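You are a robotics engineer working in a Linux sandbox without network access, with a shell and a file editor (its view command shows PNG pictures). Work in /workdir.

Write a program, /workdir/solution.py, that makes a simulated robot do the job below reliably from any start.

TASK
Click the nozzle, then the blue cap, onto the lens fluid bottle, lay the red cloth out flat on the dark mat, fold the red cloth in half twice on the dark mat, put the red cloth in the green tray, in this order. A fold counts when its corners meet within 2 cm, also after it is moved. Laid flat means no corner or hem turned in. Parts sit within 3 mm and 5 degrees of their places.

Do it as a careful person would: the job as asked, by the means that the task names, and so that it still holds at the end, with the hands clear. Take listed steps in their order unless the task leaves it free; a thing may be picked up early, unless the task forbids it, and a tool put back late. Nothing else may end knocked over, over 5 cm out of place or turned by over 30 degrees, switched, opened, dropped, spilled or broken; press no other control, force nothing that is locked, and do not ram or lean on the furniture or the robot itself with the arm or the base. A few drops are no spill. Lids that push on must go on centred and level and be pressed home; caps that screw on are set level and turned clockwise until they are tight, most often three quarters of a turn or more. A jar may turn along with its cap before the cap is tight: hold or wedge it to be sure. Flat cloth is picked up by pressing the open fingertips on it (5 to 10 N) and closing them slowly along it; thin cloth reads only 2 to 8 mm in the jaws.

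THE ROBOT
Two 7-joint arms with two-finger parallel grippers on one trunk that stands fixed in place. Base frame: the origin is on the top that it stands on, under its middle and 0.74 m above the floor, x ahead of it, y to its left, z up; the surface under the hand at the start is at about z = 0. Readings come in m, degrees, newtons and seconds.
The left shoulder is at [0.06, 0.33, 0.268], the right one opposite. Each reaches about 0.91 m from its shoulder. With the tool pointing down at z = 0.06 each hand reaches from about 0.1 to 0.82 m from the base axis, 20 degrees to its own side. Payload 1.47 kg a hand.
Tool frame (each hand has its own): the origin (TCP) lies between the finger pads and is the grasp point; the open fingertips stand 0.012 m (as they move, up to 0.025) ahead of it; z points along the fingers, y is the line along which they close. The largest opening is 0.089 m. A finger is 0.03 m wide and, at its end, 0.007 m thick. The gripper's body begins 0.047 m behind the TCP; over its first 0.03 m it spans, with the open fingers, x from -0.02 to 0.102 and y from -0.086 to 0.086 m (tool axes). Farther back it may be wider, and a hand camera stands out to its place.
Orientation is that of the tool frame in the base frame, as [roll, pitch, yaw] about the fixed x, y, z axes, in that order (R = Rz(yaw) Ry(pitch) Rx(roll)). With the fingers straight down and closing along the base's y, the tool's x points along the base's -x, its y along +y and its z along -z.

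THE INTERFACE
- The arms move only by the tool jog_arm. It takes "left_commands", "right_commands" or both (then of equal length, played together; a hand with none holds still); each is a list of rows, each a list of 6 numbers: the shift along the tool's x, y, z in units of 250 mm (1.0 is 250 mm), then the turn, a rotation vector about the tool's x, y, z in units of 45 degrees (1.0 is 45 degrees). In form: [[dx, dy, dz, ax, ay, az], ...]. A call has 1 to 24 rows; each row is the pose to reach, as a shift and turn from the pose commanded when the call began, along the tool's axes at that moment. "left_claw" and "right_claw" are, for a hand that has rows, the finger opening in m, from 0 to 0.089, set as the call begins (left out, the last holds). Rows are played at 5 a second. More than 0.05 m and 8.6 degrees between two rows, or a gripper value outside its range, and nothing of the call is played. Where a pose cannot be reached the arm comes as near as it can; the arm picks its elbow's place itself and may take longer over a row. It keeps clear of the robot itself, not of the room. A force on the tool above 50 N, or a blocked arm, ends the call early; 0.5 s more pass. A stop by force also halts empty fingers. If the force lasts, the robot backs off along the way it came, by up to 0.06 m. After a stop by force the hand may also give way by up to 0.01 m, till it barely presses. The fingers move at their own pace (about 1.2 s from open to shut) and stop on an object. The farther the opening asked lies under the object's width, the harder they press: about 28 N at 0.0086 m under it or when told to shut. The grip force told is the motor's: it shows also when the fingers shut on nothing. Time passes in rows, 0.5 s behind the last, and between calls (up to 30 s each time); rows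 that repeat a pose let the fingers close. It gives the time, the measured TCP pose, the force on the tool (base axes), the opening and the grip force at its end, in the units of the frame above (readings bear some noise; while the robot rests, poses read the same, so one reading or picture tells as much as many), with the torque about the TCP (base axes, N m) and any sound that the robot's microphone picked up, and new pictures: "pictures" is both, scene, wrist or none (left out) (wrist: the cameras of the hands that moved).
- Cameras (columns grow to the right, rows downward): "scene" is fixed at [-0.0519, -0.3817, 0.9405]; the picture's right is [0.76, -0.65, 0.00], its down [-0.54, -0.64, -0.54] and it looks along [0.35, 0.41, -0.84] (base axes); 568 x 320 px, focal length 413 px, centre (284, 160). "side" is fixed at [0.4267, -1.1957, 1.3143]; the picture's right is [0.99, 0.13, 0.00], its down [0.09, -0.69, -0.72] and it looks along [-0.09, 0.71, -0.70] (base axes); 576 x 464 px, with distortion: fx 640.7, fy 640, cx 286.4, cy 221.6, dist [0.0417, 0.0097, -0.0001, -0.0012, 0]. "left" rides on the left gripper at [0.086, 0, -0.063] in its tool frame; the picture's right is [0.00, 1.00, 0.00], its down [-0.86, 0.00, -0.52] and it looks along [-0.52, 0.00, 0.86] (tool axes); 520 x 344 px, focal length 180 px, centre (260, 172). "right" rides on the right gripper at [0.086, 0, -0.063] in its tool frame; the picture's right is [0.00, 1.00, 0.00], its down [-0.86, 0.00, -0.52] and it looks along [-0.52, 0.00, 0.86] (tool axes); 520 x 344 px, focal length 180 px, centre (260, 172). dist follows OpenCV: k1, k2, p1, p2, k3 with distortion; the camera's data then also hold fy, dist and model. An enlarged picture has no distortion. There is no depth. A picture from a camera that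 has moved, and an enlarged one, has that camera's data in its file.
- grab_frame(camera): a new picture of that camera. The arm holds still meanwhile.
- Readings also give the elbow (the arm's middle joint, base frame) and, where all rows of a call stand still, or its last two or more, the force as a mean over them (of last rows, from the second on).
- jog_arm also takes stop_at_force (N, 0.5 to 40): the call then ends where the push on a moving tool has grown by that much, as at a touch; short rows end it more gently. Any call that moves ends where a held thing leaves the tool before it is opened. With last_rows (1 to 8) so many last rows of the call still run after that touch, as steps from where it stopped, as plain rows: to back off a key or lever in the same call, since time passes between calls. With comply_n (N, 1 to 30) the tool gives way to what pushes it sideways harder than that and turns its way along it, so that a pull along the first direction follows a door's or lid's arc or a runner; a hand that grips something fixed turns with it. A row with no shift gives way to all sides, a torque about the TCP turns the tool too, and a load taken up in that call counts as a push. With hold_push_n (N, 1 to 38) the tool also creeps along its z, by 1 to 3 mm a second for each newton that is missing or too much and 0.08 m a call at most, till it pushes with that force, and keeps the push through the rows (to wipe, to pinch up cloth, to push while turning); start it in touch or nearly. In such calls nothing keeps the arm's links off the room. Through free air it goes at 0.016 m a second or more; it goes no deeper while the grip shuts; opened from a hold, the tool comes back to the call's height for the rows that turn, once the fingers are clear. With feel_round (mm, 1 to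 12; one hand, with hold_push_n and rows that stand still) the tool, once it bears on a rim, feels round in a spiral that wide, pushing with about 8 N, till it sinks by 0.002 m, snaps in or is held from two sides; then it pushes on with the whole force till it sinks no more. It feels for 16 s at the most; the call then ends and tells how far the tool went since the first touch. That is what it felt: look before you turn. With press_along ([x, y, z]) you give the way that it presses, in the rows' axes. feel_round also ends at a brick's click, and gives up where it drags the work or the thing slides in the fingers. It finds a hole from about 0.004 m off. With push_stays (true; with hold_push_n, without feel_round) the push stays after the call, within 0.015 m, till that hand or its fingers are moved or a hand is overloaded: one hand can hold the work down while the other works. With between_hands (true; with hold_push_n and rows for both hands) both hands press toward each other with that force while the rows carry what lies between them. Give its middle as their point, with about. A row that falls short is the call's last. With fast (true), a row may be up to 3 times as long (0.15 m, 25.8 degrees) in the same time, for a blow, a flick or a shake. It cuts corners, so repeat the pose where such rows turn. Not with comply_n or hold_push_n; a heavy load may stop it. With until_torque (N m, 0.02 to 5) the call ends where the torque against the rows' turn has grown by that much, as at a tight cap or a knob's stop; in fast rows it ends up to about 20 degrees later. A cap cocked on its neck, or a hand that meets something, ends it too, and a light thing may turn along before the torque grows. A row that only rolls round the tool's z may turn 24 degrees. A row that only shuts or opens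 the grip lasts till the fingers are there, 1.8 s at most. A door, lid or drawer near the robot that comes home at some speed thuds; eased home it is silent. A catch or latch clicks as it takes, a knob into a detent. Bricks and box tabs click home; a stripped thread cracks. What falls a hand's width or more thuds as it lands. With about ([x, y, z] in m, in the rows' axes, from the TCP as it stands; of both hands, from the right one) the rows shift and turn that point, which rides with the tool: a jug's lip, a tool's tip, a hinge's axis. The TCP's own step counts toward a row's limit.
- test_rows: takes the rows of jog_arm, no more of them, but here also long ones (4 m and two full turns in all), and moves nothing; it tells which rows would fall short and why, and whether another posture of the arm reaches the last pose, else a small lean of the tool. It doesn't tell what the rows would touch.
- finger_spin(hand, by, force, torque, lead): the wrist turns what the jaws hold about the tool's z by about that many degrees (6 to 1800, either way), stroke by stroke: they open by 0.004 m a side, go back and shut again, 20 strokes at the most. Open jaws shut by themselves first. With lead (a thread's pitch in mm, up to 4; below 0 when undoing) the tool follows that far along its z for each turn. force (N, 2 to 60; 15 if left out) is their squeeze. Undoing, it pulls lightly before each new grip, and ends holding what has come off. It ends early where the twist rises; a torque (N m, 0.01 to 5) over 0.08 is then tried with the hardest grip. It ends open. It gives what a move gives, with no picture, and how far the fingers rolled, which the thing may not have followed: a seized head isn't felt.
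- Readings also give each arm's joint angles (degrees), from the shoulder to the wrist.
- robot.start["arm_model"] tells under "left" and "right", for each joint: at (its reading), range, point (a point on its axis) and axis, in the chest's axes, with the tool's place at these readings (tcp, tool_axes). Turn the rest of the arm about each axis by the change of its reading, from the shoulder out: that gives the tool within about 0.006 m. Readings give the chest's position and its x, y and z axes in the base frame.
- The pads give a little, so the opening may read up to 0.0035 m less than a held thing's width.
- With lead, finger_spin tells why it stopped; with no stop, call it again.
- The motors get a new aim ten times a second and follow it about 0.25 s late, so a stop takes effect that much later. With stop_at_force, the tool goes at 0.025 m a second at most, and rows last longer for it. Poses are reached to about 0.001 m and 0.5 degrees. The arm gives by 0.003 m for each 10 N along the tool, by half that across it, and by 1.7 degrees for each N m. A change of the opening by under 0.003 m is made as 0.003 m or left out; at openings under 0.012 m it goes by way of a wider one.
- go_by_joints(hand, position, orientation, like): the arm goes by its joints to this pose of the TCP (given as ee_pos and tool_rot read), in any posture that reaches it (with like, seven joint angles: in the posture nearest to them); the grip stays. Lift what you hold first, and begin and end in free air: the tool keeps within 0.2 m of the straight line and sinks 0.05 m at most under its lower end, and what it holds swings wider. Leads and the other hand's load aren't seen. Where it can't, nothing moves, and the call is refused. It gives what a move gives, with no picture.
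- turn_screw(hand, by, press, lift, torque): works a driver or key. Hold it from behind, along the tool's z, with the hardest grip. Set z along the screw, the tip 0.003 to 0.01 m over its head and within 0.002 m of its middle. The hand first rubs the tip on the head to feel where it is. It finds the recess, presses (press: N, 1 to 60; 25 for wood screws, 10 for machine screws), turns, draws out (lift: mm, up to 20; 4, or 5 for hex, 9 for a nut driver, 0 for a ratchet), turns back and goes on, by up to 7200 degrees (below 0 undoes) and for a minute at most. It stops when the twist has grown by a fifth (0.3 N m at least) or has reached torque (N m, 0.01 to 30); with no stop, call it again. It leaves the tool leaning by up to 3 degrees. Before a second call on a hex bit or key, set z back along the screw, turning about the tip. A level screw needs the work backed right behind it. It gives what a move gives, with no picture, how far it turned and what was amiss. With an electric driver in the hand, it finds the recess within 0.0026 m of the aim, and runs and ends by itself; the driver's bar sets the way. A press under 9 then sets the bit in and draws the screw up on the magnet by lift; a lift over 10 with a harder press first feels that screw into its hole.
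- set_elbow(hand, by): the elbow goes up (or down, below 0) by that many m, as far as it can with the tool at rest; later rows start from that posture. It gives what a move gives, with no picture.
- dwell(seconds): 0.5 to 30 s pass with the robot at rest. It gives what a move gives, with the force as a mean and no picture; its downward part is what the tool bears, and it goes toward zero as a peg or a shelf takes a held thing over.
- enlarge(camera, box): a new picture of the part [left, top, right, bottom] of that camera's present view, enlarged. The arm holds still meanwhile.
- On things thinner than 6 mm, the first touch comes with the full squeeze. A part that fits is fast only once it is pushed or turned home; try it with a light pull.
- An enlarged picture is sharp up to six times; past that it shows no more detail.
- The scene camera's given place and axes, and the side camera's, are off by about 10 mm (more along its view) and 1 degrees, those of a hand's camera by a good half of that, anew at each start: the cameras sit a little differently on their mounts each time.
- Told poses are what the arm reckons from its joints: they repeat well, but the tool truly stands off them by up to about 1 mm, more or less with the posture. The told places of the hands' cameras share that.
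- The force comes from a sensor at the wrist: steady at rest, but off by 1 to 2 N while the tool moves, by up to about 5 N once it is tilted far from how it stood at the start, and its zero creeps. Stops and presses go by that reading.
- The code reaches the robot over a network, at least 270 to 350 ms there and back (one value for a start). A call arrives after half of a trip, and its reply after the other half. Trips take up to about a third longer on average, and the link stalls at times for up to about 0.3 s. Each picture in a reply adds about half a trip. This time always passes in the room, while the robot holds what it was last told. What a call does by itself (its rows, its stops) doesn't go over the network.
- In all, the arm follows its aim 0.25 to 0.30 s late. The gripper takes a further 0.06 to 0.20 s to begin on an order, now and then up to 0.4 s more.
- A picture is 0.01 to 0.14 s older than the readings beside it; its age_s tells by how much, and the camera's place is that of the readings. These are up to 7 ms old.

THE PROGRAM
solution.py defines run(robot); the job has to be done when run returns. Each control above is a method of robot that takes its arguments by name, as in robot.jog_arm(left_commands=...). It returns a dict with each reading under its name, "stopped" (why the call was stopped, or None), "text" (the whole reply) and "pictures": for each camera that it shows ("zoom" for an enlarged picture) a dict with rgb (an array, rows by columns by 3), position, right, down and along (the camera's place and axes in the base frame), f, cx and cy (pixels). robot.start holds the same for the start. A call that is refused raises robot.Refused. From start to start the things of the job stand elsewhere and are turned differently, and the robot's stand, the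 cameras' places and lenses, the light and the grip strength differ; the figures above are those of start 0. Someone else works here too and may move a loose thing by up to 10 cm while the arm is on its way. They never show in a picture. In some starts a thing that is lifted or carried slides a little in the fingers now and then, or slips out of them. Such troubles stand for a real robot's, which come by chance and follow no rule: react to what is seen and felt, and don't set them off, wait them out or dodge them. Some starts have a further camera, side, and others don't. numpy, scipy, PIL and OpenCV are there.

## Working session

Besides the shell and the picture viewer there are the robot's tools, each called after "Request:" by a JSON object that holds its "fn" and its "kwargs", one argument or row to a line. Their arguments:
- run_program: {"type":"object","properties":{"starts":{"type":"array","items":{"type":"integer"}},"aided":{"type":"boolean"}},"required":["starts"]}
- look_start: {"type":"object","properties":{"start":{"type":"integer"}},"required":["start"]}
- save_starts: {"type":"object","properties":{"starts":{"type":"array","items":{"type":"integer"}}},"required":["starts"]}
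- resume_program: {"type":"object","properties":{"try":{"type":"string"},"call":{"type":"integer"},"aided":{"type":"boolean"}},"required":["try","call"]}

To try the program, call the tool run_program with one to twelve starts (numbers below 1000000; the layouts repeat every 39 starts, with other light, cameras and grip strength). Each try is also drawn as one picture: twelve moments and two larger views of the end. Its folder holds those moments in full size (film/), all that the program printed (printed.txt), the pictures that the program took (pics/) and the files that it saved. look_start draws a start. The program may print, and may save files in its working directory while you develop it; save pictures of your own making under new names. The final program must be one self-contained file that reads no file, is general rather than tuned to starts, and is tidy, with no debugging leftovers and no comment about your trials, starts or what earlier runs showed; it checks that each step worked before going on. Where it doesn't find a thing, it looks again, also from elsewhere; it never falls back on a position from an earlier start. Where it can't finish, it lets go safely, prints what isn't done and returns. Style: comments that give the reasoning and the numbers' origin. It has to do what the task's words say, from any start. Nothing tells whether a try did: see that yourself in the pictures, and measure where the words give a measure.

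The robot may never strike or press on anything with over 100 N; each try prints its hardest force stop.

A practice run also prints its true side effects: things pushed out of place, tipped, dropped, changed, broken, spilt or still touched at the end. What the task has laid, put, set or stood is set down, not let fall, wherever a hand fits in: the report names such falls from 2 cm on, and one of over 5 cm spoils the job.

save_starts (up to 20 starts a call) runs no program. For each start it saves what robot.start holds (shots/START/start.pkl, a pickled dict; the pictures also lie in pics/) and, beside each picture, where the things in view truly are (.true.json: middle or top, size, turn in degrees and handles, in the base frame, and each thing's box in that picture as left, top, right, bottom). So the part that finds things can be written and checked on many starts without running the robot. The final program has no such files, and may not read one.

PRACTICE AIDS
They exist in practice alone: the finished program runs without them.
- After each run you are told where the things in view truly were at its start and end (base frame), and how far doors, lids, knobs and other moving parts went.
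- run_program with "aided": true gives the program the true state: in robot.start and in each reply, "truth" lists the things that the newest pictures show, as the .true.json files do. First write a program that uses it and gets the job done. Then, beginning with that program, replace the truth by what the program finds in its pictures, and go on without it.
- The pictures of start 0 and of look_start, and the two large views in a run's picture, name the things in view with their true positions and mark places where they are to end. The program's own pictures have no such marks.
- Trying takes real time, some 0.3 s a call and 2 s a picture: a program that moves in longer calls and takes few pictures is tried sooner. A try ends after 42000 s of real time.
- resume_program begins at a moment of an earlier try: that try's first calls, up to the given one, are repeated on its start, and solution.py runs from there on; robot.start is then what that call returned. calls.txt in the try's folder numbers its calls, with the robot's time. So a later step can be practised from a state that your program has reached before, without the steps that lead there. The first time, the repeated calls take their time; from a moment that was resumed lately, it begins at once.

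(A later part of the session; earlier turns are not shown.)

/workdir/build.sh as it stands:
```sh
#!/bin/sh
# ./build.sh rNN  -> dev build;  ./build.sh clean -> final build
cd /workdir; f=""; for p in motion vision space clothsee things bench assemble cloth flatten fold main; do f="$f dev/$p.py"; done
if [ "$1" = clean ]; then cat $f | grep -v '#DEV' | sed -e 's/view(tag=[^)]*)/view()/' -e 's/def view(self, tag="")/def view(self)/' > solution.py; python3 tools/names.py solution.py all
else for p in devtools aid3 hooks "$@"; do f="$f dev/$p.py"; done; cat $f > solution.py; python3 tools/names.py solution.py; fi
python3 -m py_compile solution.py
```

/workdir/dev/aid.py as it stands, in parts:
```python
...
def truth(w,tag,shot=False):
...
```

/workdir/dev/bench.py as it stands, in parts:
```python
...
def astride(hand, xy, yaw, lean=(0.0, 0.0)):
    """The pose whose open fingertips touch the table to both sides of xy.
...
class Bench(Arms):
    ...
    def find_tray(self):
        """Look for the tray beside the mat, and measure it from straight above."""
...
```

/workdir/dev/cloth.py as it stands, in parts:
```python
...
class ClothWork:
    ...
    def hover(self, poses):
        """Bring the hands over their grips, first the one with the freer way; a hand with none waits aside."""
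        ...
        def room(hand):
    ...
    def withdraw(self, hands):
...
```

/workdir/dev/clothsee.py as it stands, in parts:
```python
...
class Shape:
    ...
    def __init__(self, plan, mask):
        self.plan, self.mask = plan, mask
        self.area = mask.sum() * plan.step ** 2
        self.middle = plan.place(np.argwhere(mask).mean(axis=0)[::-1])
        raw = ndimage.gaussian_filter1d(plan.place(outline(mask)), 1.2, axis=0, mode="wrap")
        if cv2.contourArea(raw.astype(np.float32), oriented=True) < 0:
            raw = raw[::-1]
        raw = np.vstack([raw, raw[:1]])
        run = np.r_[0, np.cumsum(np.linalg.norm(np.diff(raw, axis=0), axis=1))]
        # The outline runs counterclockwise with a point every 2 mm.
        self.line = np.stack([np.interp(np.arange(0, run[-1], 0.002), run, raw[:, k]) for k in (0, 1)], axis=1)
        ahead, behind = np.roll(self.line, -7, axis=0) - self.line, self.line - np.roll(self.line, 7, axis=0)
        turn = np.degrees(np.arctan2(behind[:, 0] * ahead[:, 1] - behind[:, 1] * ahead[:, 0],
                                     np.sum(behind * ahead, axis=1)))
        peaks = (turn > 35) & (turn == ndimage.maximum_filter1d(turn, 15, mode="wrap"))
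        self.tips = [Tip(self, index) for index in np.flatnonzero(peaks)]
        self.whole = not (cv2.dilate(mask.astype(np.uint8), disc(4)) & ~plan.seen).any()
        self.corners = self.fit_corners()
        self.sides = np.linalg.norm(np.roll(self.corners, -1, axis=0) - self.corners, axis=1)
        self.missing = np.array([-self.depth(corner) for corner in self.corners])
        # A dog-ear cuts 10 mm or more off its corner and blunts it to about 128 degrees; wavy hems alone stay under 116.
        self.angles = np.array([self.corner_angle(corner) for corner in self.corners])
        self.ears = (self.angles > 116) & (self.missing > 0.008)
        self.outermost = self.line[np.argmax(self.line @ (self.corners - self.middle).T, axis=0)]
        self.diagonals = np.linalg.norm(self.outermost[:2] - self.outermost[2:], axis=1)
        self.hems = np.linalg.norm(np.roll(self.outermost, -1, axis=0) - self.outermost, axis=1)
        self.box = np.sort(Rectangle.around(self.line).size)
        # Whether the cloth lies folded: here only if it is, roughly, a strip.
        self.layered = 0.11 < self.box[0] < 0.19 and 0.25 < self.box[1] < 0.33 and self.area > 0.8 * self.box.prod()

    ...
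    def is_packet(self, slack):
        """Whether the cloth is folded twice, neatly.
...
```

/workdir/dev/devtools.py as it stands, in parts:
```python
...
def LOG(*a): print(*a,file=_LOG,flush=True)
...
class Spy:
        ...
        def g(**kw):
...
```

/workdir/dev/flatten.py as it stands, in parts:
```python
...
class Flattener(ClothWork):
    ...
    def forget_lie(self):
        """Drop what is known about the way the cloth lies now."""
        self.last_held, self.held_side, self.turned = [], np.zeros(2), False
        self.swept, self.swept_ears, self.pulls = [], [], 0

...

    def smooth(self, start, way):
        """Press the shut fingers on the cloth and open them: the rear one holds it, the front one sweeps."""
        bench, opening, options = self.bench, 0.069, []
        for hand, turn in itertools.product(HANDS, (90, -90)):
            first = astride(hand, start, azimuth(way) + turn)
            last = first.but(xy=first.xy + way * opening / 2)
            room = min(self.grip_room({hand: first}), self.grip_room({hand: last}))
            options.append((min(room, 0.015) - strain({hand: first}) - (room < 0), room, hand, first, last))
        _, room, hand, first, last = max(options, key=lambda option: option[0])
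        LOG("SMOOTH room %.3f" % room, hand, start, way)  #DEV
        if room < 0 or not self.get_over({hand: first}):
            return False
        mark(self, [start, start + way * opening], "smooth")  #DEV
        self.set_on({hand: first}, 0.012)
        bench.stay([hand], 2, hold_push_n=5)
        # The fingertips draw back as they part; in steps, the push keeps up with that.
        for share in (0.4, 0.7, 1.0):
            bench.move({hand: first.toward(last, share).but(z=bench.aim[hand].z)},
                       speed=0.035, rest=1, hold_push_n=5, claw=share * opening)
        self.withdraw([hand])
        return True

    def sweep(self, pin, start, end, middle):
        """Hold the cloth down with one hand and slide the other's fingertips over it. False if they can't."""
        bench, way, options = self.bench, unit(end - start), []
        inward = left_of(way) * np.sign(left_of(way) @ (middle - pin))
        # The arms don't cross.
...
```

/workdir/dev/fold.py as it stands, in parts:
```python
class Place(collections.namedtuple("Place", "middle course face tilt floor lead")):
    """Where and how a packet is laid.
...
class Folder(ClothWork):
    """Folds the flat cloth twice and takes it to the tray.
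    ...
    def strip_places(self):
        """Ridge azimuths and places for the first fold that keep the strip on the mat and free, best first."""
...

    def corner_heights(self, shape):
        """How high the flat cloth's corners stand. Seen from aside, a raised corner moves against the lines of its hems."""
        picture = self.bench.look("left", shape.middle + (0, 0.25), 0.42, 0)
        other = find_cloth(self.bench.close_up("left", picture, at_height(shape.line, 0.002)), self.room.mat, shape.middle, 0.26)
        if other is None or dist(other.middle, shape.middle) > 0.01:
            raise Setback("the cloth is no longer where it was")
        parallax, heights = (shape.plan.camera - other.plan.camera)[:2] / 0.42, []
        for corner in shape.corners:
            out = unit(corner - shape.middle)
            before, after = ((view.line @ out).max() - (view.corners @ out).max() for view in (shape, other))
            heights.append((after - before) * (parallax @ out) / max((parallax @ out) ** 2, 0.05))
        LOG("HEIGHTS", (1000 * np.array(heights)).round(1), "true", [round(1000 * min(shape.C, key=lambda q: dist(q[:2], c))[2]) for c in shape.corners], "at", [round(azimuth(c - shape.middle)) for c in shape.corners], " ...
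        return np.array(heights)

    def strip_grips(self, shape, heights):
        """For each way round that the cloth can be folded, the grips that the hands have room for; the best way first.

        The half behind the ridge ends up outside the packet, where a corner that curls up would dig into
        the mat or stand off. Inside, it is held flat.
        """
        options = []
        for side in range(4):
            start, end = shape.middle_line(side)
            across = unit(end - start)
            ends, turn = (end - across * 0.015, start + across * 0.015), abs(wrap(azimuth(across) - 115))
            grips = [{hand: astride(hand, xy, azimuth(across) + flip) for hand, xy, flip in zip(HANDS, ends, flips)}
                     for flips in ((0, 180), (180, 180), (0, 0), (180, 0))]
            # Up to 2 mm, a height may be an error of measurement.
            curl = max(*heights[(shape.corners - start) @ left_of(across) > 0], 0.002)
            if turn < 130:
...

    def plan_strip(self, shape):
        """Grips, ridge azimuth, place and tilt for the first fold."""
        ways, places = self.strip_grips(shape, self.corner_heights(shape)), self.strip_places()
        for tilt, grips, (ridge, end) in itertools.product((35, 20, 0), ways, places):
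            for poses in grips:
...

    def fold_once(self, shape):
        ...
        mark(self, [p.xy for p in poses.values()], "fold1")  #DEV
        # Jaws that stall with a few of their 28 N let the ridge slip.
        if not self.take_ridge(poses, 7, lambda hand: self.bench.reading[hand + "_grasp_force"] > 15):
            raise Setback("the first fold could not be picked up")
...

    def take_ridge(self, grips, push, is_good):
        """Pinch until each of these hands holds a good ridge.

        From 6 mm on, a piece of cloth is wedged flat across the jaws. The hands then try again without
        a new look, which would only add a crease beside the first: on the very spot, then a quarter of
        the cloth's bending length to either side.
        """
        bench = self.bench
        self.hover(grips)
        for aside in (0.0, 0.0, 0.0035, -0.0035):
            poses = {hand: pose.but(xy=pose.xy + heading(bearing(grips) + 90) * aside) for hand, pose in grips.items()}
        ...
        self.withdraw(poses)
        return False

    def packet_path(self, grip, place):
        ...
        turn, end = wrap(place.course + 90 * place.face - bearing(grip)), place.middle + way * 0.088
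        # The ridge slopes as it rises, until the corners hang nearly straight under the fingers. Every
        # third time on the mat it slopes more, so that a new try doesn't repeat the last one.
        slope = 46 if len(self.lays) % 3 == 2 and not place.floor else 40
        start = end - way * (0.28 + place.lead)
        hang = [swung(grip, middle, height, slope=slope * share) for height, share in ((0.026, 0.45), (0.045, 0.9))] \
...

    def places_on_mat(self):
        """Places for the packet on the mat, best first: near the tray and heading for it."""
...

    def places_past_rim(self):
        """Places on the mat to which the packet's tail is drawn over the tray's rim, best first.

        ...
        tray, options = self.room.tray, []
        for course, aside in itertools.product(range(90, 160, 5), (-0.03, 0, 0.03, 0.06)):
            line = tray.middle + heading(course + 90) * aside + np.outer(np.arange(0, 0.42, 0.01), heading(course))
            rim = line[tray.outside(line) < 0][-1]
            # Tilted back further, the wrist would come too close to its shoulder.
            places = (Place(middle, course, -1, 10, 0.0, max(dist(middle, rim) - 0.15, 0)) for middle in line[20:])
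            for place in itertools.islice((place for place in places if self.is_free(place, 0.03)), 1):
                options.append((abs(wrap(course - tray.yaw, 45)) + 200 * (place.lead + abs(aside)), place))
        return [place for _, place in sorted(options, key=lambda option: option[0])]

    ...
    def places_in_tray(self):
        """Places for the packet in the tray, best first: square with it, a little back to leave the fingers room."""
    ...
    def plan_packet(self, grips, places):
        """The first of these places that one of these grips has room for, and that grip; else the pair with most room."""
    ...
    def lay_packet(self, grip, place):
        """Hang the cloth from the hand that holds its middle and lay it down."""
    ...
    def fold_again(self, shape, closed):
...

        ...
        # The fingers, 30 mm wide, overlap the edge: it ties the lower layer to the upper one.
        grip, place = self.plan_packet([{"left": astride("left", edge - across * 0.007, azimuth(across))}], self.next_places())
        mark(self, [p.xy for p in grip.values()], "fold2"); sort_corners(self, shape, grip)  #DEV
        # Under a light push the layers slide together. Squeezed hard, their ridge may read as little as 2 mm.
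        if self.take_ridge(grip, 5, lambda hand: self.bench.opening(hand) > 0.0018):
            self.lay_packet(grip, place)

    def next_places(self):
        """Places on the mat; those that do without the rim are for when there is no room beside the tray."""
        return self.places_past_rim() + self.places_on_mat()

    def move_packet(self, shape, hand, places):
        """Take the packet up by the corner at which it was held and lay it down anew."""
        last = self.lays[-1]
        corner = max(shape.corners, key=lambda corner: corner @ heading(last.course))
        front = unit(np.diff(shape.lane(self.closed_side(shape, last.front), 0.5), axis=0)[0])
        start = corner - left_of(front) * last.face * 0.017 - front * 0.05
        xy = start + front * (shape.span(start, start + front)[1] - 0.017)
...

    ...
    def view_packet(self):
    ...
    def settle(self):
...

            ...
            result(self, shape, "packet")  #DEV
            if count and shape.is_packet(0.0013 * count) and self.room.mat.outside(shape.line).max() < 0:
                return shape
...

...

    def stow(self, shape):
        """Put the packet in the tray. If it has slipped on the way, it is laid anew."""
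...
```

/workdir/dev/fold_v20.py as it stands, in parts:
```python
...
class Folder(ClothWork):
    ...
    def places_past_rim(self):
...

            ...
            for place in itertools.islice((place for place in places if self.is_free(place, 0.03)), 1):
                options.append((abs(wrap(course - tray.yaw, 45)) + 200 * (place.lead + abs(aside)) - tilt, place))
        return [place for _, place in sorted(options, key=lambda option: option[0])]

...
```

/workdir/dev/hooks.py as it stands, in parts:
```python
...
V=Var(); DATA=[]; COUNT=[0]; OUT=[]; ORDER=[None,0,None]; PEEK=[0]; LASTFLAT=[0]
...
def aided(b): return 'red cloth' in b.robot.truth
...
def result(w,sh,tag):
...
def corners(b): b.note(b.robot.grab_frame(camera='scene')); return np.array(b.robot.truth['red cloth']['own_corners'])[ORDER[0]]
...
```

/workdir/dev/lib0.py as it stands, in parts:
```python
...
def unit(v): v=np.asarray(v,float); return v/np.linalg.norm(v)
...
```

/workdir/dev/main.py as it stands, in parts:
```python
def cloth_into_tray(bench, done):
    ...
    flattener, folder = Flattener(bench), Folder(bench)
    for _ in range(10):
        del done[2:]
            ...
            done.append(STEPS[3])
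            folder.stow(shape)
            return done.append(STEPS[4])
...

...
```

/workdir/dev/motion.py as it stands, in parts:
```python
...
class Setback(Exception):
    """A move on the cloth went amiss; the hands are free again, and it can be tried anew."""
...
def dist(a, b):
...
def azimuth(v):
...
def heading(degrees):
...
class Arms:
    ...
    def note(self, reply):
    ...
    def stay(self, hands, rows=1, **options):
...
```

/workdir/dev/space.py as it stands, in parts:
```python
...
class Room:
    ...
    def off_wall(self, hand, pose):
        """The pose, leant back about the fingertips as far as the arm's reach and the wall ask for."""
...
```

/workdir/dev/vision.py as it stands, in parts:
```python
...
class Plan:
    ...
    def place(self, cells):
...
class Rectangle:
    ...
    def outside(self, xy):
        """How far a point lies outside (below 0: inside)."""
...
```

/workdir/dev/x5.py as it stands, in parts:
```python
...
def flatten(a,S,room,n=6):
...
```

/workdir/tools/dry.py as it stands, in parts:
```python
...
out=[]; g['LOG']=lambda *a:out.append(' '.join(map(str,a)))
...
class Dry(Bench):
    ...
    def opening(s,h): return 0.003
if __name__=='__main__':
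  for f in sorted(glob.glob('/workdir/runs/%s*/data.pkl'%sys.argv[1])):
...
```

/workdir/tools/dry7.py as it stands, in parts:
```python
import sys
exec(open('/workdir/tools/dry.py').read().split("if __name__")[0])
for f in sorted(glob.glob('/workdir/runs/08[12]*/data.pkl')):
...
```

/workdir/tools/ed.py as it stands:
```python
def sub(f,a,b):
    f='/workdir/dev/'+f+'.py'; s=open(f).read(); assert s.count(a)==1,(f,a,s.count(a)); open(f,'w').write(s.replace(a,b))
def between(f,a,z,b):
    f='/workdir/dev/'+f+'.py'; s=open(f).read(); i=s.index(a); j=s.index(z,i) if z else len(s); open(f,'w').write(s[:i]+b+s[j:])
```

```bash
cd /workdir && cp dev/fold.py dev/fold_v21.py && cp dev/flatten.py dev/flatten_v14.py && cp dev/main.py dev/main_v7.py && python3 - <<'EOF'
exec(open('/workdir/tools/ed.py').read())
src=open('dev/fold.py').read()
a=src.index('    def corner_heights'); z=src.index('    def strip_grips')
heights=src[a:z]
sub('fold',heights,'')
sub('fold','def strip_grips(self, shape, heights):','def strip_grips(self, shape):')
sub('fold','max(*heights[(shape.corners','max(*shape.heights[(shape.corners')
sub('fold','self.strip_grips(shape, self.corner_heights(shape))','self.strip_grips(shape)')
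sub('clothsee','''        self.box = np.sort(''','''        self.heights = np.zeros(4)      # of the corners; it takes a second picture to tell them
        self.box = np.sort(''')
sub('flatten','''                        return False
            # What has hung''','''                        return self.press_corners(shape)
            # What has hung''')
sub('flatten','self.swept, self.swept_ears, self.pulls = [], [], 0','self.swept, self.swept_ears, self.pulls, self.pressed = [], [], 0, False')
open('dev/flatten.py','a').write('\n'+heights+'''    def press_corners(self, shape):
        """Smooth down corners that stand up, since they would tuck under when the cloth is laid. True if anything was done."""
        shape.heights = self.corner_heights(shape)
        # Flat corners measure within 3 mm. One that stands right up may even seem to lie under the mat.
        raised = [] if self.pressed else shape.corners[np.abs(shape.heights) > 0.003]
        self.pressed = True
        if len(raised): iron_trial(self, shape, raised)  #DEV
        return any([self.smooth(corner - unit(corner - shape.middle) * 0.056, unit(corner - shape.middle), 20) for corner in raised])
''')
sub('flatten','def smooth(self, start, way):','def smooth(self, start, way, pause=0):')
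sub('flatten','''                       speed=0.035, rest=1, hold_push_n=5, claw=share * opening)
        self.withdraw([hand])
''','''                       speed=0.035, rest=1, hold_push_n=5, claw=share * opening)
            if pause and share == 0.7:
                bench.stay([hand], 4, hold_push_n=15)
                bench.note(bench.robot.dwell(seconds=pause))
                bench.stay([hand], 4, hold_push_n=5)
        self.withdraw([hand])
        true_z(self, "smooth %d" % pause)  #DEV
''')
open('dev/hooks.py','a').write('''def true_z(w,tag):
    b=w.bench
    if aided(b): b.note(b.robot.grab_frame(camera='scene')); LOG('IRON',tag,(np.array(b.robot.truth['red cloth']['own_corners'])[:,2]*1000).round(1))
def iron_trial(w,shape,raised):
    if not aided(w.bench): return
    true_z(w,'before')
    for c in raised:
        if min(shape.C,key=lambda q:dist(q[:2],c))[2]>0.0045: w.smooth(c-unit(c-shape.middle)*0.056,unit(c-shape.middle))
''')
# pinch tries
sub('fold','def take_ridge(self, grips, push, is_good):','def take_ridge(self, grips, push, asides, is_good):')
between('fold','        From 6 mm on, a piece','        """\n        bench = self.bench\n        self.hover(grips)','''        From 6 mm on, a piece of cloth is wedged flat across the jaws. The hands then try again without
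        a new look, which would only add a crease beside the first; `asides` tells how far off each try is.
''')
sub('fold','for aside in (0.0, 0.0, 0.0035, -0.0035):','for aside in asides:')
sub('fold','''        # Jaws that stall with a few of their 28 N let the ridge slip.
        if not self.take_ridge(poses, 7, lambda''','''        # Jaws that stall with a few of their 28 N let the ridge slip. The last tries are a quarter of the cloth's bending length off.
        if not self.take_ridge(poses, 7, (0.0, 0.0, 0.0035, -0.0035), lambda''')
sub('fold','edge - across * 0.007, azimuth','edge - across * 0.01, azimuth')
between('fold','        # Under a light push the layers slide together.','            self.lay_packet(grip, place)\n\n    def next_places','''        # Under a light push the layers slide together, and their ridge reads 2.2 mm or more. More than two
        # tries at that only crease the strip; a thinner ridge may still do.
        if any(self.take_ridge(grip, 5, (0.0, 0.0), lambda hand: self.bench.opening(hand) > least) for least in (0.00215, 0.0)):
''')
sub('fold','def places_past_rim(self):','def places_past_rim(self, face):')
sub('fold','for course, aside in itertools.product(range(90, 160, 5), (-0.03, 0, 0.03, 0.06)):','for course, aside, tilt in itertools.product(range(90, 160, 5), (-0.03, 0, 0.03, 0.06), (32, 12)):')
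sub('fold','''            # Tilted back further, the wrist would come too close to its shoulder.
            places = (Place(middle, course, -1, 10, 0.0,''','''            places = (Place(middle, course, face, tilt, 0.0,''')
sub('fold','200 * (place.lead + abs(aside)), place))','200 * (place.lead + abs(aside)) - tilt, place))')
between('fold','    def next_places(self):','    def move_packet','''    def next_places(self):
        """Places on the mat; those that do without the rim are for when there is no room beside the tray.

        The half that is laid below loses some 4 mm in the bend. Either half may be the longer one, so they take turns.
        """
        face = 1 if len(self.lays) in (2, 3, 5) else -1
        if V.seed % 2: face = 1 if len(self.lays) % 2 else -1  #DEV
        return self.places_past_rim(face) + self.places_past_rim(-face) + self.places_on_mat()

''')
between('fold','        # The ridge slopes as it rises, until','        start = end - way','''        # The ridge slopes as it rises, until the corners hang nearly straight under the fingers.
        slope = 40
''')
EOF
./build.sh r44; cat > tools/dry6.py <<'EOF'
import sys
exec(open('/workdir/tools/dry.py').read().split("if __name__")[0])
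def show(p,grip): return 'c%d f%d t%d l%.0f y%d r%s'%(p.course,p.face,p.tilt,p.lead*100,[*grip.values()][0].yaw,out[-1].split()[2].replace('0.0',''))
g['V'].seed=1
for st in range(int(sys.argv[1]),39,2):
    b=Dry(st); fo=Folder(b); out.clear(); t0=time.time(); row=[]
    ridge,end=fo.strip_places()[0]
    try:
        grip,p=fo.plan_packet([{'left':astride('left',end,ridge-90)}],fo.next_places()); row.append(show(p,grip)); fo.lays=[p]
        for h in ('left','right'):
            xy=p.middle+heading(p.course)*0.088
            grip,p=fo.plan_packet([{h:b.room.off_wall(h,astride(h,xy,azimuth(p.front)+t))} for t in (90,-90)],fo.next_places() if h=='left' else fo.places_in_tray()); row.append(show(p,grip))
    except Setback: row.append('NO')
    print(st,' | '.join(row),'%.0fs'%(time.time()-t0),flush=True)
EOF
(timeout 500 python3 tools/dry6.py 0 > /tmp/a.txt 2>&1 &  timeout 500 python3 tools/dry6.py 1 > /tmp/b.txt 2>&1; wait); cat /tmp/a.txt /tmp/b.txt
```

```text
0 c105 f-1 t32 l0 y35 r14 | c105 f1 t32 l0 y-120 r06 | c-35 f1 t20 l0 y-30 r03 0s
2 c100 f-1 t32 l3 y34 r11 | c100 f1 t32 l3 y-125 r04 | c-55 f1 t5 l0 y-34 r01 1s
4 c100 f-1 t32 l1 y34 r12 | c100 f1 t32 l1 y-124 r04 | c-60 f1 t5 l0 y-34 r-01 1s
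6 c130 f-1 t32 l0 y35 r02 | c135 f1 t32 l0 y-95 r05 | c-55 f1 t20 l0 y0 r-02 1s
8 c105 f-1 t32 l0 y34 r12 | c105 f1 t32 l0 y-119 r03 | c-35 f1 t35 l0 y-30 r01 0s
10 c130 f-1 t32 l0 y35 r03 | c130 f1 t32 l0 y-95 r06 | c-50 f1 t35 l0 y-5 r-01 0s
12 c95 f-1 t32 l0 y35 r14 | c95 f1 t32 l0 y-130 r04 | c-60 f1 t5 l0 y-40 r-02 1s
14 c130 f-1 t32 l0 y35 r04 | c135 f1 t32 l0 y-95 r10 | c-45 f1 t35 l0 y0 r00 0s
16 c115 f-1 t32 l0 y35 r09 | c115 f1 t32 l0 y-110 r05 | c-90 f1 t35 l0 y160 r-01 0s
18 c100 f-1 t32 l0 y34 r12 | c100 f1 t32 l0 y-125 r04 | c-50 f1 t5 l0 y-34 r01 1s
20 c100 f-1 t32 l0 y35 r14 | c100 f1 t32 l0 y-125 r09 | c-35 f1 t35 l0 y-34 r03 0s
22 c130 f-1 t32 l0 y34 r06 | c130 f1 t32 l0 y-94 r23 | NO 1s
24 c125 f-1 t32 l0 y34 r06 | c125 f1 t32 l0 y-100 r03 | c-90 f1 t35 l0 y-10 r-06 1s
26 c105 f-1 t32 l0 y34 r11 | c105 f1 t32 l0 y-119 r06 | c-30 f1 t35 l0 y-30 r03 0s
28 c125 f-1 t32 l1 y35 r04 | c130 f1 t32 l2 y-100 r07 | c-50 f1 t35 l0 y-5 r-02 0s
30 c125 f-1 t32 l0 y35 r02 | c125 f1 t32 l0 y-100 r21 | NO 1s
32 c125 f-1 t32 l0 y34 r04 | c125 f1 t32 l0 y-100 r03 | c-55 f1 t35 l0 y-10 r01 0s
34 c115 f-1 t32 l0 y34 r12 | c115 f1 t32 l0 y-109 r06 | NO 1s
36 c105 f-1 t32 l2 y34 r11 | c105 f1 t32 l2 y-119 r04 | c-60 f1 t5 l0 y-30 r00 1s
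38 c100 f-1 t32 l0 y35 r14 | c145 f1 t32 l0 y-124 r11 | c-50 f1 t20 l0 y10 r-02 1s
1 c100 f-1 t32 l1 y35 r13 | c100 f1 t32 l1 y-125 r06 | c-50 f1 t5 l0 y-35 r02 1s
3 c125 f-1 t32 l0 y34 r05 | c125 f1 t32 l0 y-100 r05 | c-65 f1 t5 l0 y-10 r-01 1s
5 c95 f-1 t32 l0 y35 r16 | c95 f1 t32 l0 y-130 r04 | c-40 f1 t35 l0 y-40 r-01 0s
7 c110 f-1 t32 l0 y35 r09 | c110 f1 t32 l0 y-114 r06 | c-70 f1 t35 l0 y-25 r01 0s
9 c110 f-1 t32 l0 y35 r12 | c115 f1 t32 l0 y-114 r07 | c-90 f1 t20 l0 y160 r-01 1s
11 c130 f-1 t32 l0 y35 r05 | c130 f1 t32 l0 y-95 r03 | c-60 f1 t5 l0 y-4 r01 1s
13 c110 f-1 t32 l0 y35 r12 | c145 f1 t32 l0 y-115 r13 | c-60 f1 t5 l0 y10 r-02 1s
15 c120 f-1 t32 l0 y35 r05 | c120 f1 t32 l0 y-104 r04 | c-60 f1 t35 l0 y164 r-05 1s
17 c115 f-1 t32 l0 y34 r09 | c115 f1 t32 l0 y-110 r05 | c-90 f1 t35 l0 y160 r-01 0s
19 c115 f-1 t32 l0 y34 r08 | c115 f1 t32 l0 y-109 r05 | c-90 f1 t35 l0 y160 r-02 1s
21 c115 f-1 t32 l0 y34 r09 | c115 f1 t32 l0 y-110 r06 | c-65 f1 t35 l0 y-19 r02 0s
23 c-45 f1 t35 l0 y35 r07 | c-45 f1 t35 l0 y0 r07 | c-45 f1 t35 l0 y0 r02 4s
25 c110 f-1 t32 l0 y35 r10 | c110 f1 t32 l0 y-115 r05 | c-90 f1 t20 l0 y155 r-01 1s
27 c110 f-1 t32 l0 y34 r11 | c110 f1 t32 l0 y-115 r12 | c-40 f1 t20 l0 y-25 r-01 1s
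29 c115 f-1 t32 l0 y35 r07 | c115 f1 t32 l0 y-110 r07 | c-65 f1 t35 l0 y-20 r03 0s
31 c125 f-1 t32 l0 y35 r05 | c125 f1 t32 l0 y-99 r05 | c-55 f1 t35 l0 y-9 r-00 0s
33 c120 f-1 t32 l0 y35 r09 | c120 f1 t32 l0 y-105 r07 | c-60 f1 t35 l0 y-14 r00 0s
35 c110 f-1 t32 l0 y35 r11 | c110 f1 t32 l0 y-114 r06 | c-45 f1 t20 l0 y-25 r-02 1s
37 c135 f-1 t32 l0 y35 r03 | c140 f1 t32 l0 y-89 r09 | c-55 f1 t20 l0 y5 r-04 1s
```

```bash
cd /workdir && python3 - <<'EOF'
exec(open('/workdir/tools/ed.py').read())
src=open('dev/fold.py').read()
src=src[:src.index('    def stow(self')]+'''    def stow(self, shape, slack):
        """Put the packet in the tray, and see that it lies there within so much slack of a neat one's measures."""
        for count in range(8):
            if count % 3 == 2:
                # What the right hand can't take as it lies, the left one lays out anew for it.
                self.move_packet(shape, "left", self.places_past_rim(-1) + self.places_on_mat())
            else:
                self.bench.find_tray()
                self.move_packet(shape, "right", self.places_in_tray())
            shape = self.view_packet()
            result(self, shape, "tray" if self.lays[-1].floor else "packet")  #DEV
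            if self.lays[-1].floor or not shape.is_packet(0.02):
                break
        if self.room.tray.outside(shape.line).max() > 0.005 or not shape.is_packet(slack):
            raise Setback("the packet has slipped on its way to the tray")
'''
open('dev/fold.py','w').write(src)
sub('fold','''            if count and shape.is_packet(0.0013''','''            if count < MIN_LAYS - 1 and shape.is_packet(0.02): self.move_packet(shape, "left", self.next_places()); continue  #DEV
            if count and shape.is_packet(0.0013''')
sub('main','for _ in range(10):','for attempt in range(10):')
sub('main','folder.stow(shape)','''# Each new attempt adds creases, so it is judged a little less strictly.
            folder.stow(shape, 0.004 + 0.0015 * attempt)''')
open('dev/hooks.py','a').write('MIN_LAYS=0\n')
open('dev/r47.py','w').write('UNTIL=900; MIN_LAYS=4\n')
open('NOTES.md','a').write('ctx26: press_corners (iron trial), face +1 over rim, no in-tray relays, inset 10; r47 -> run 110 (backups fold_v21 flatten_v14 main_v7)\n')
EOF
./build.sh r47
```

```text
(no output)
```

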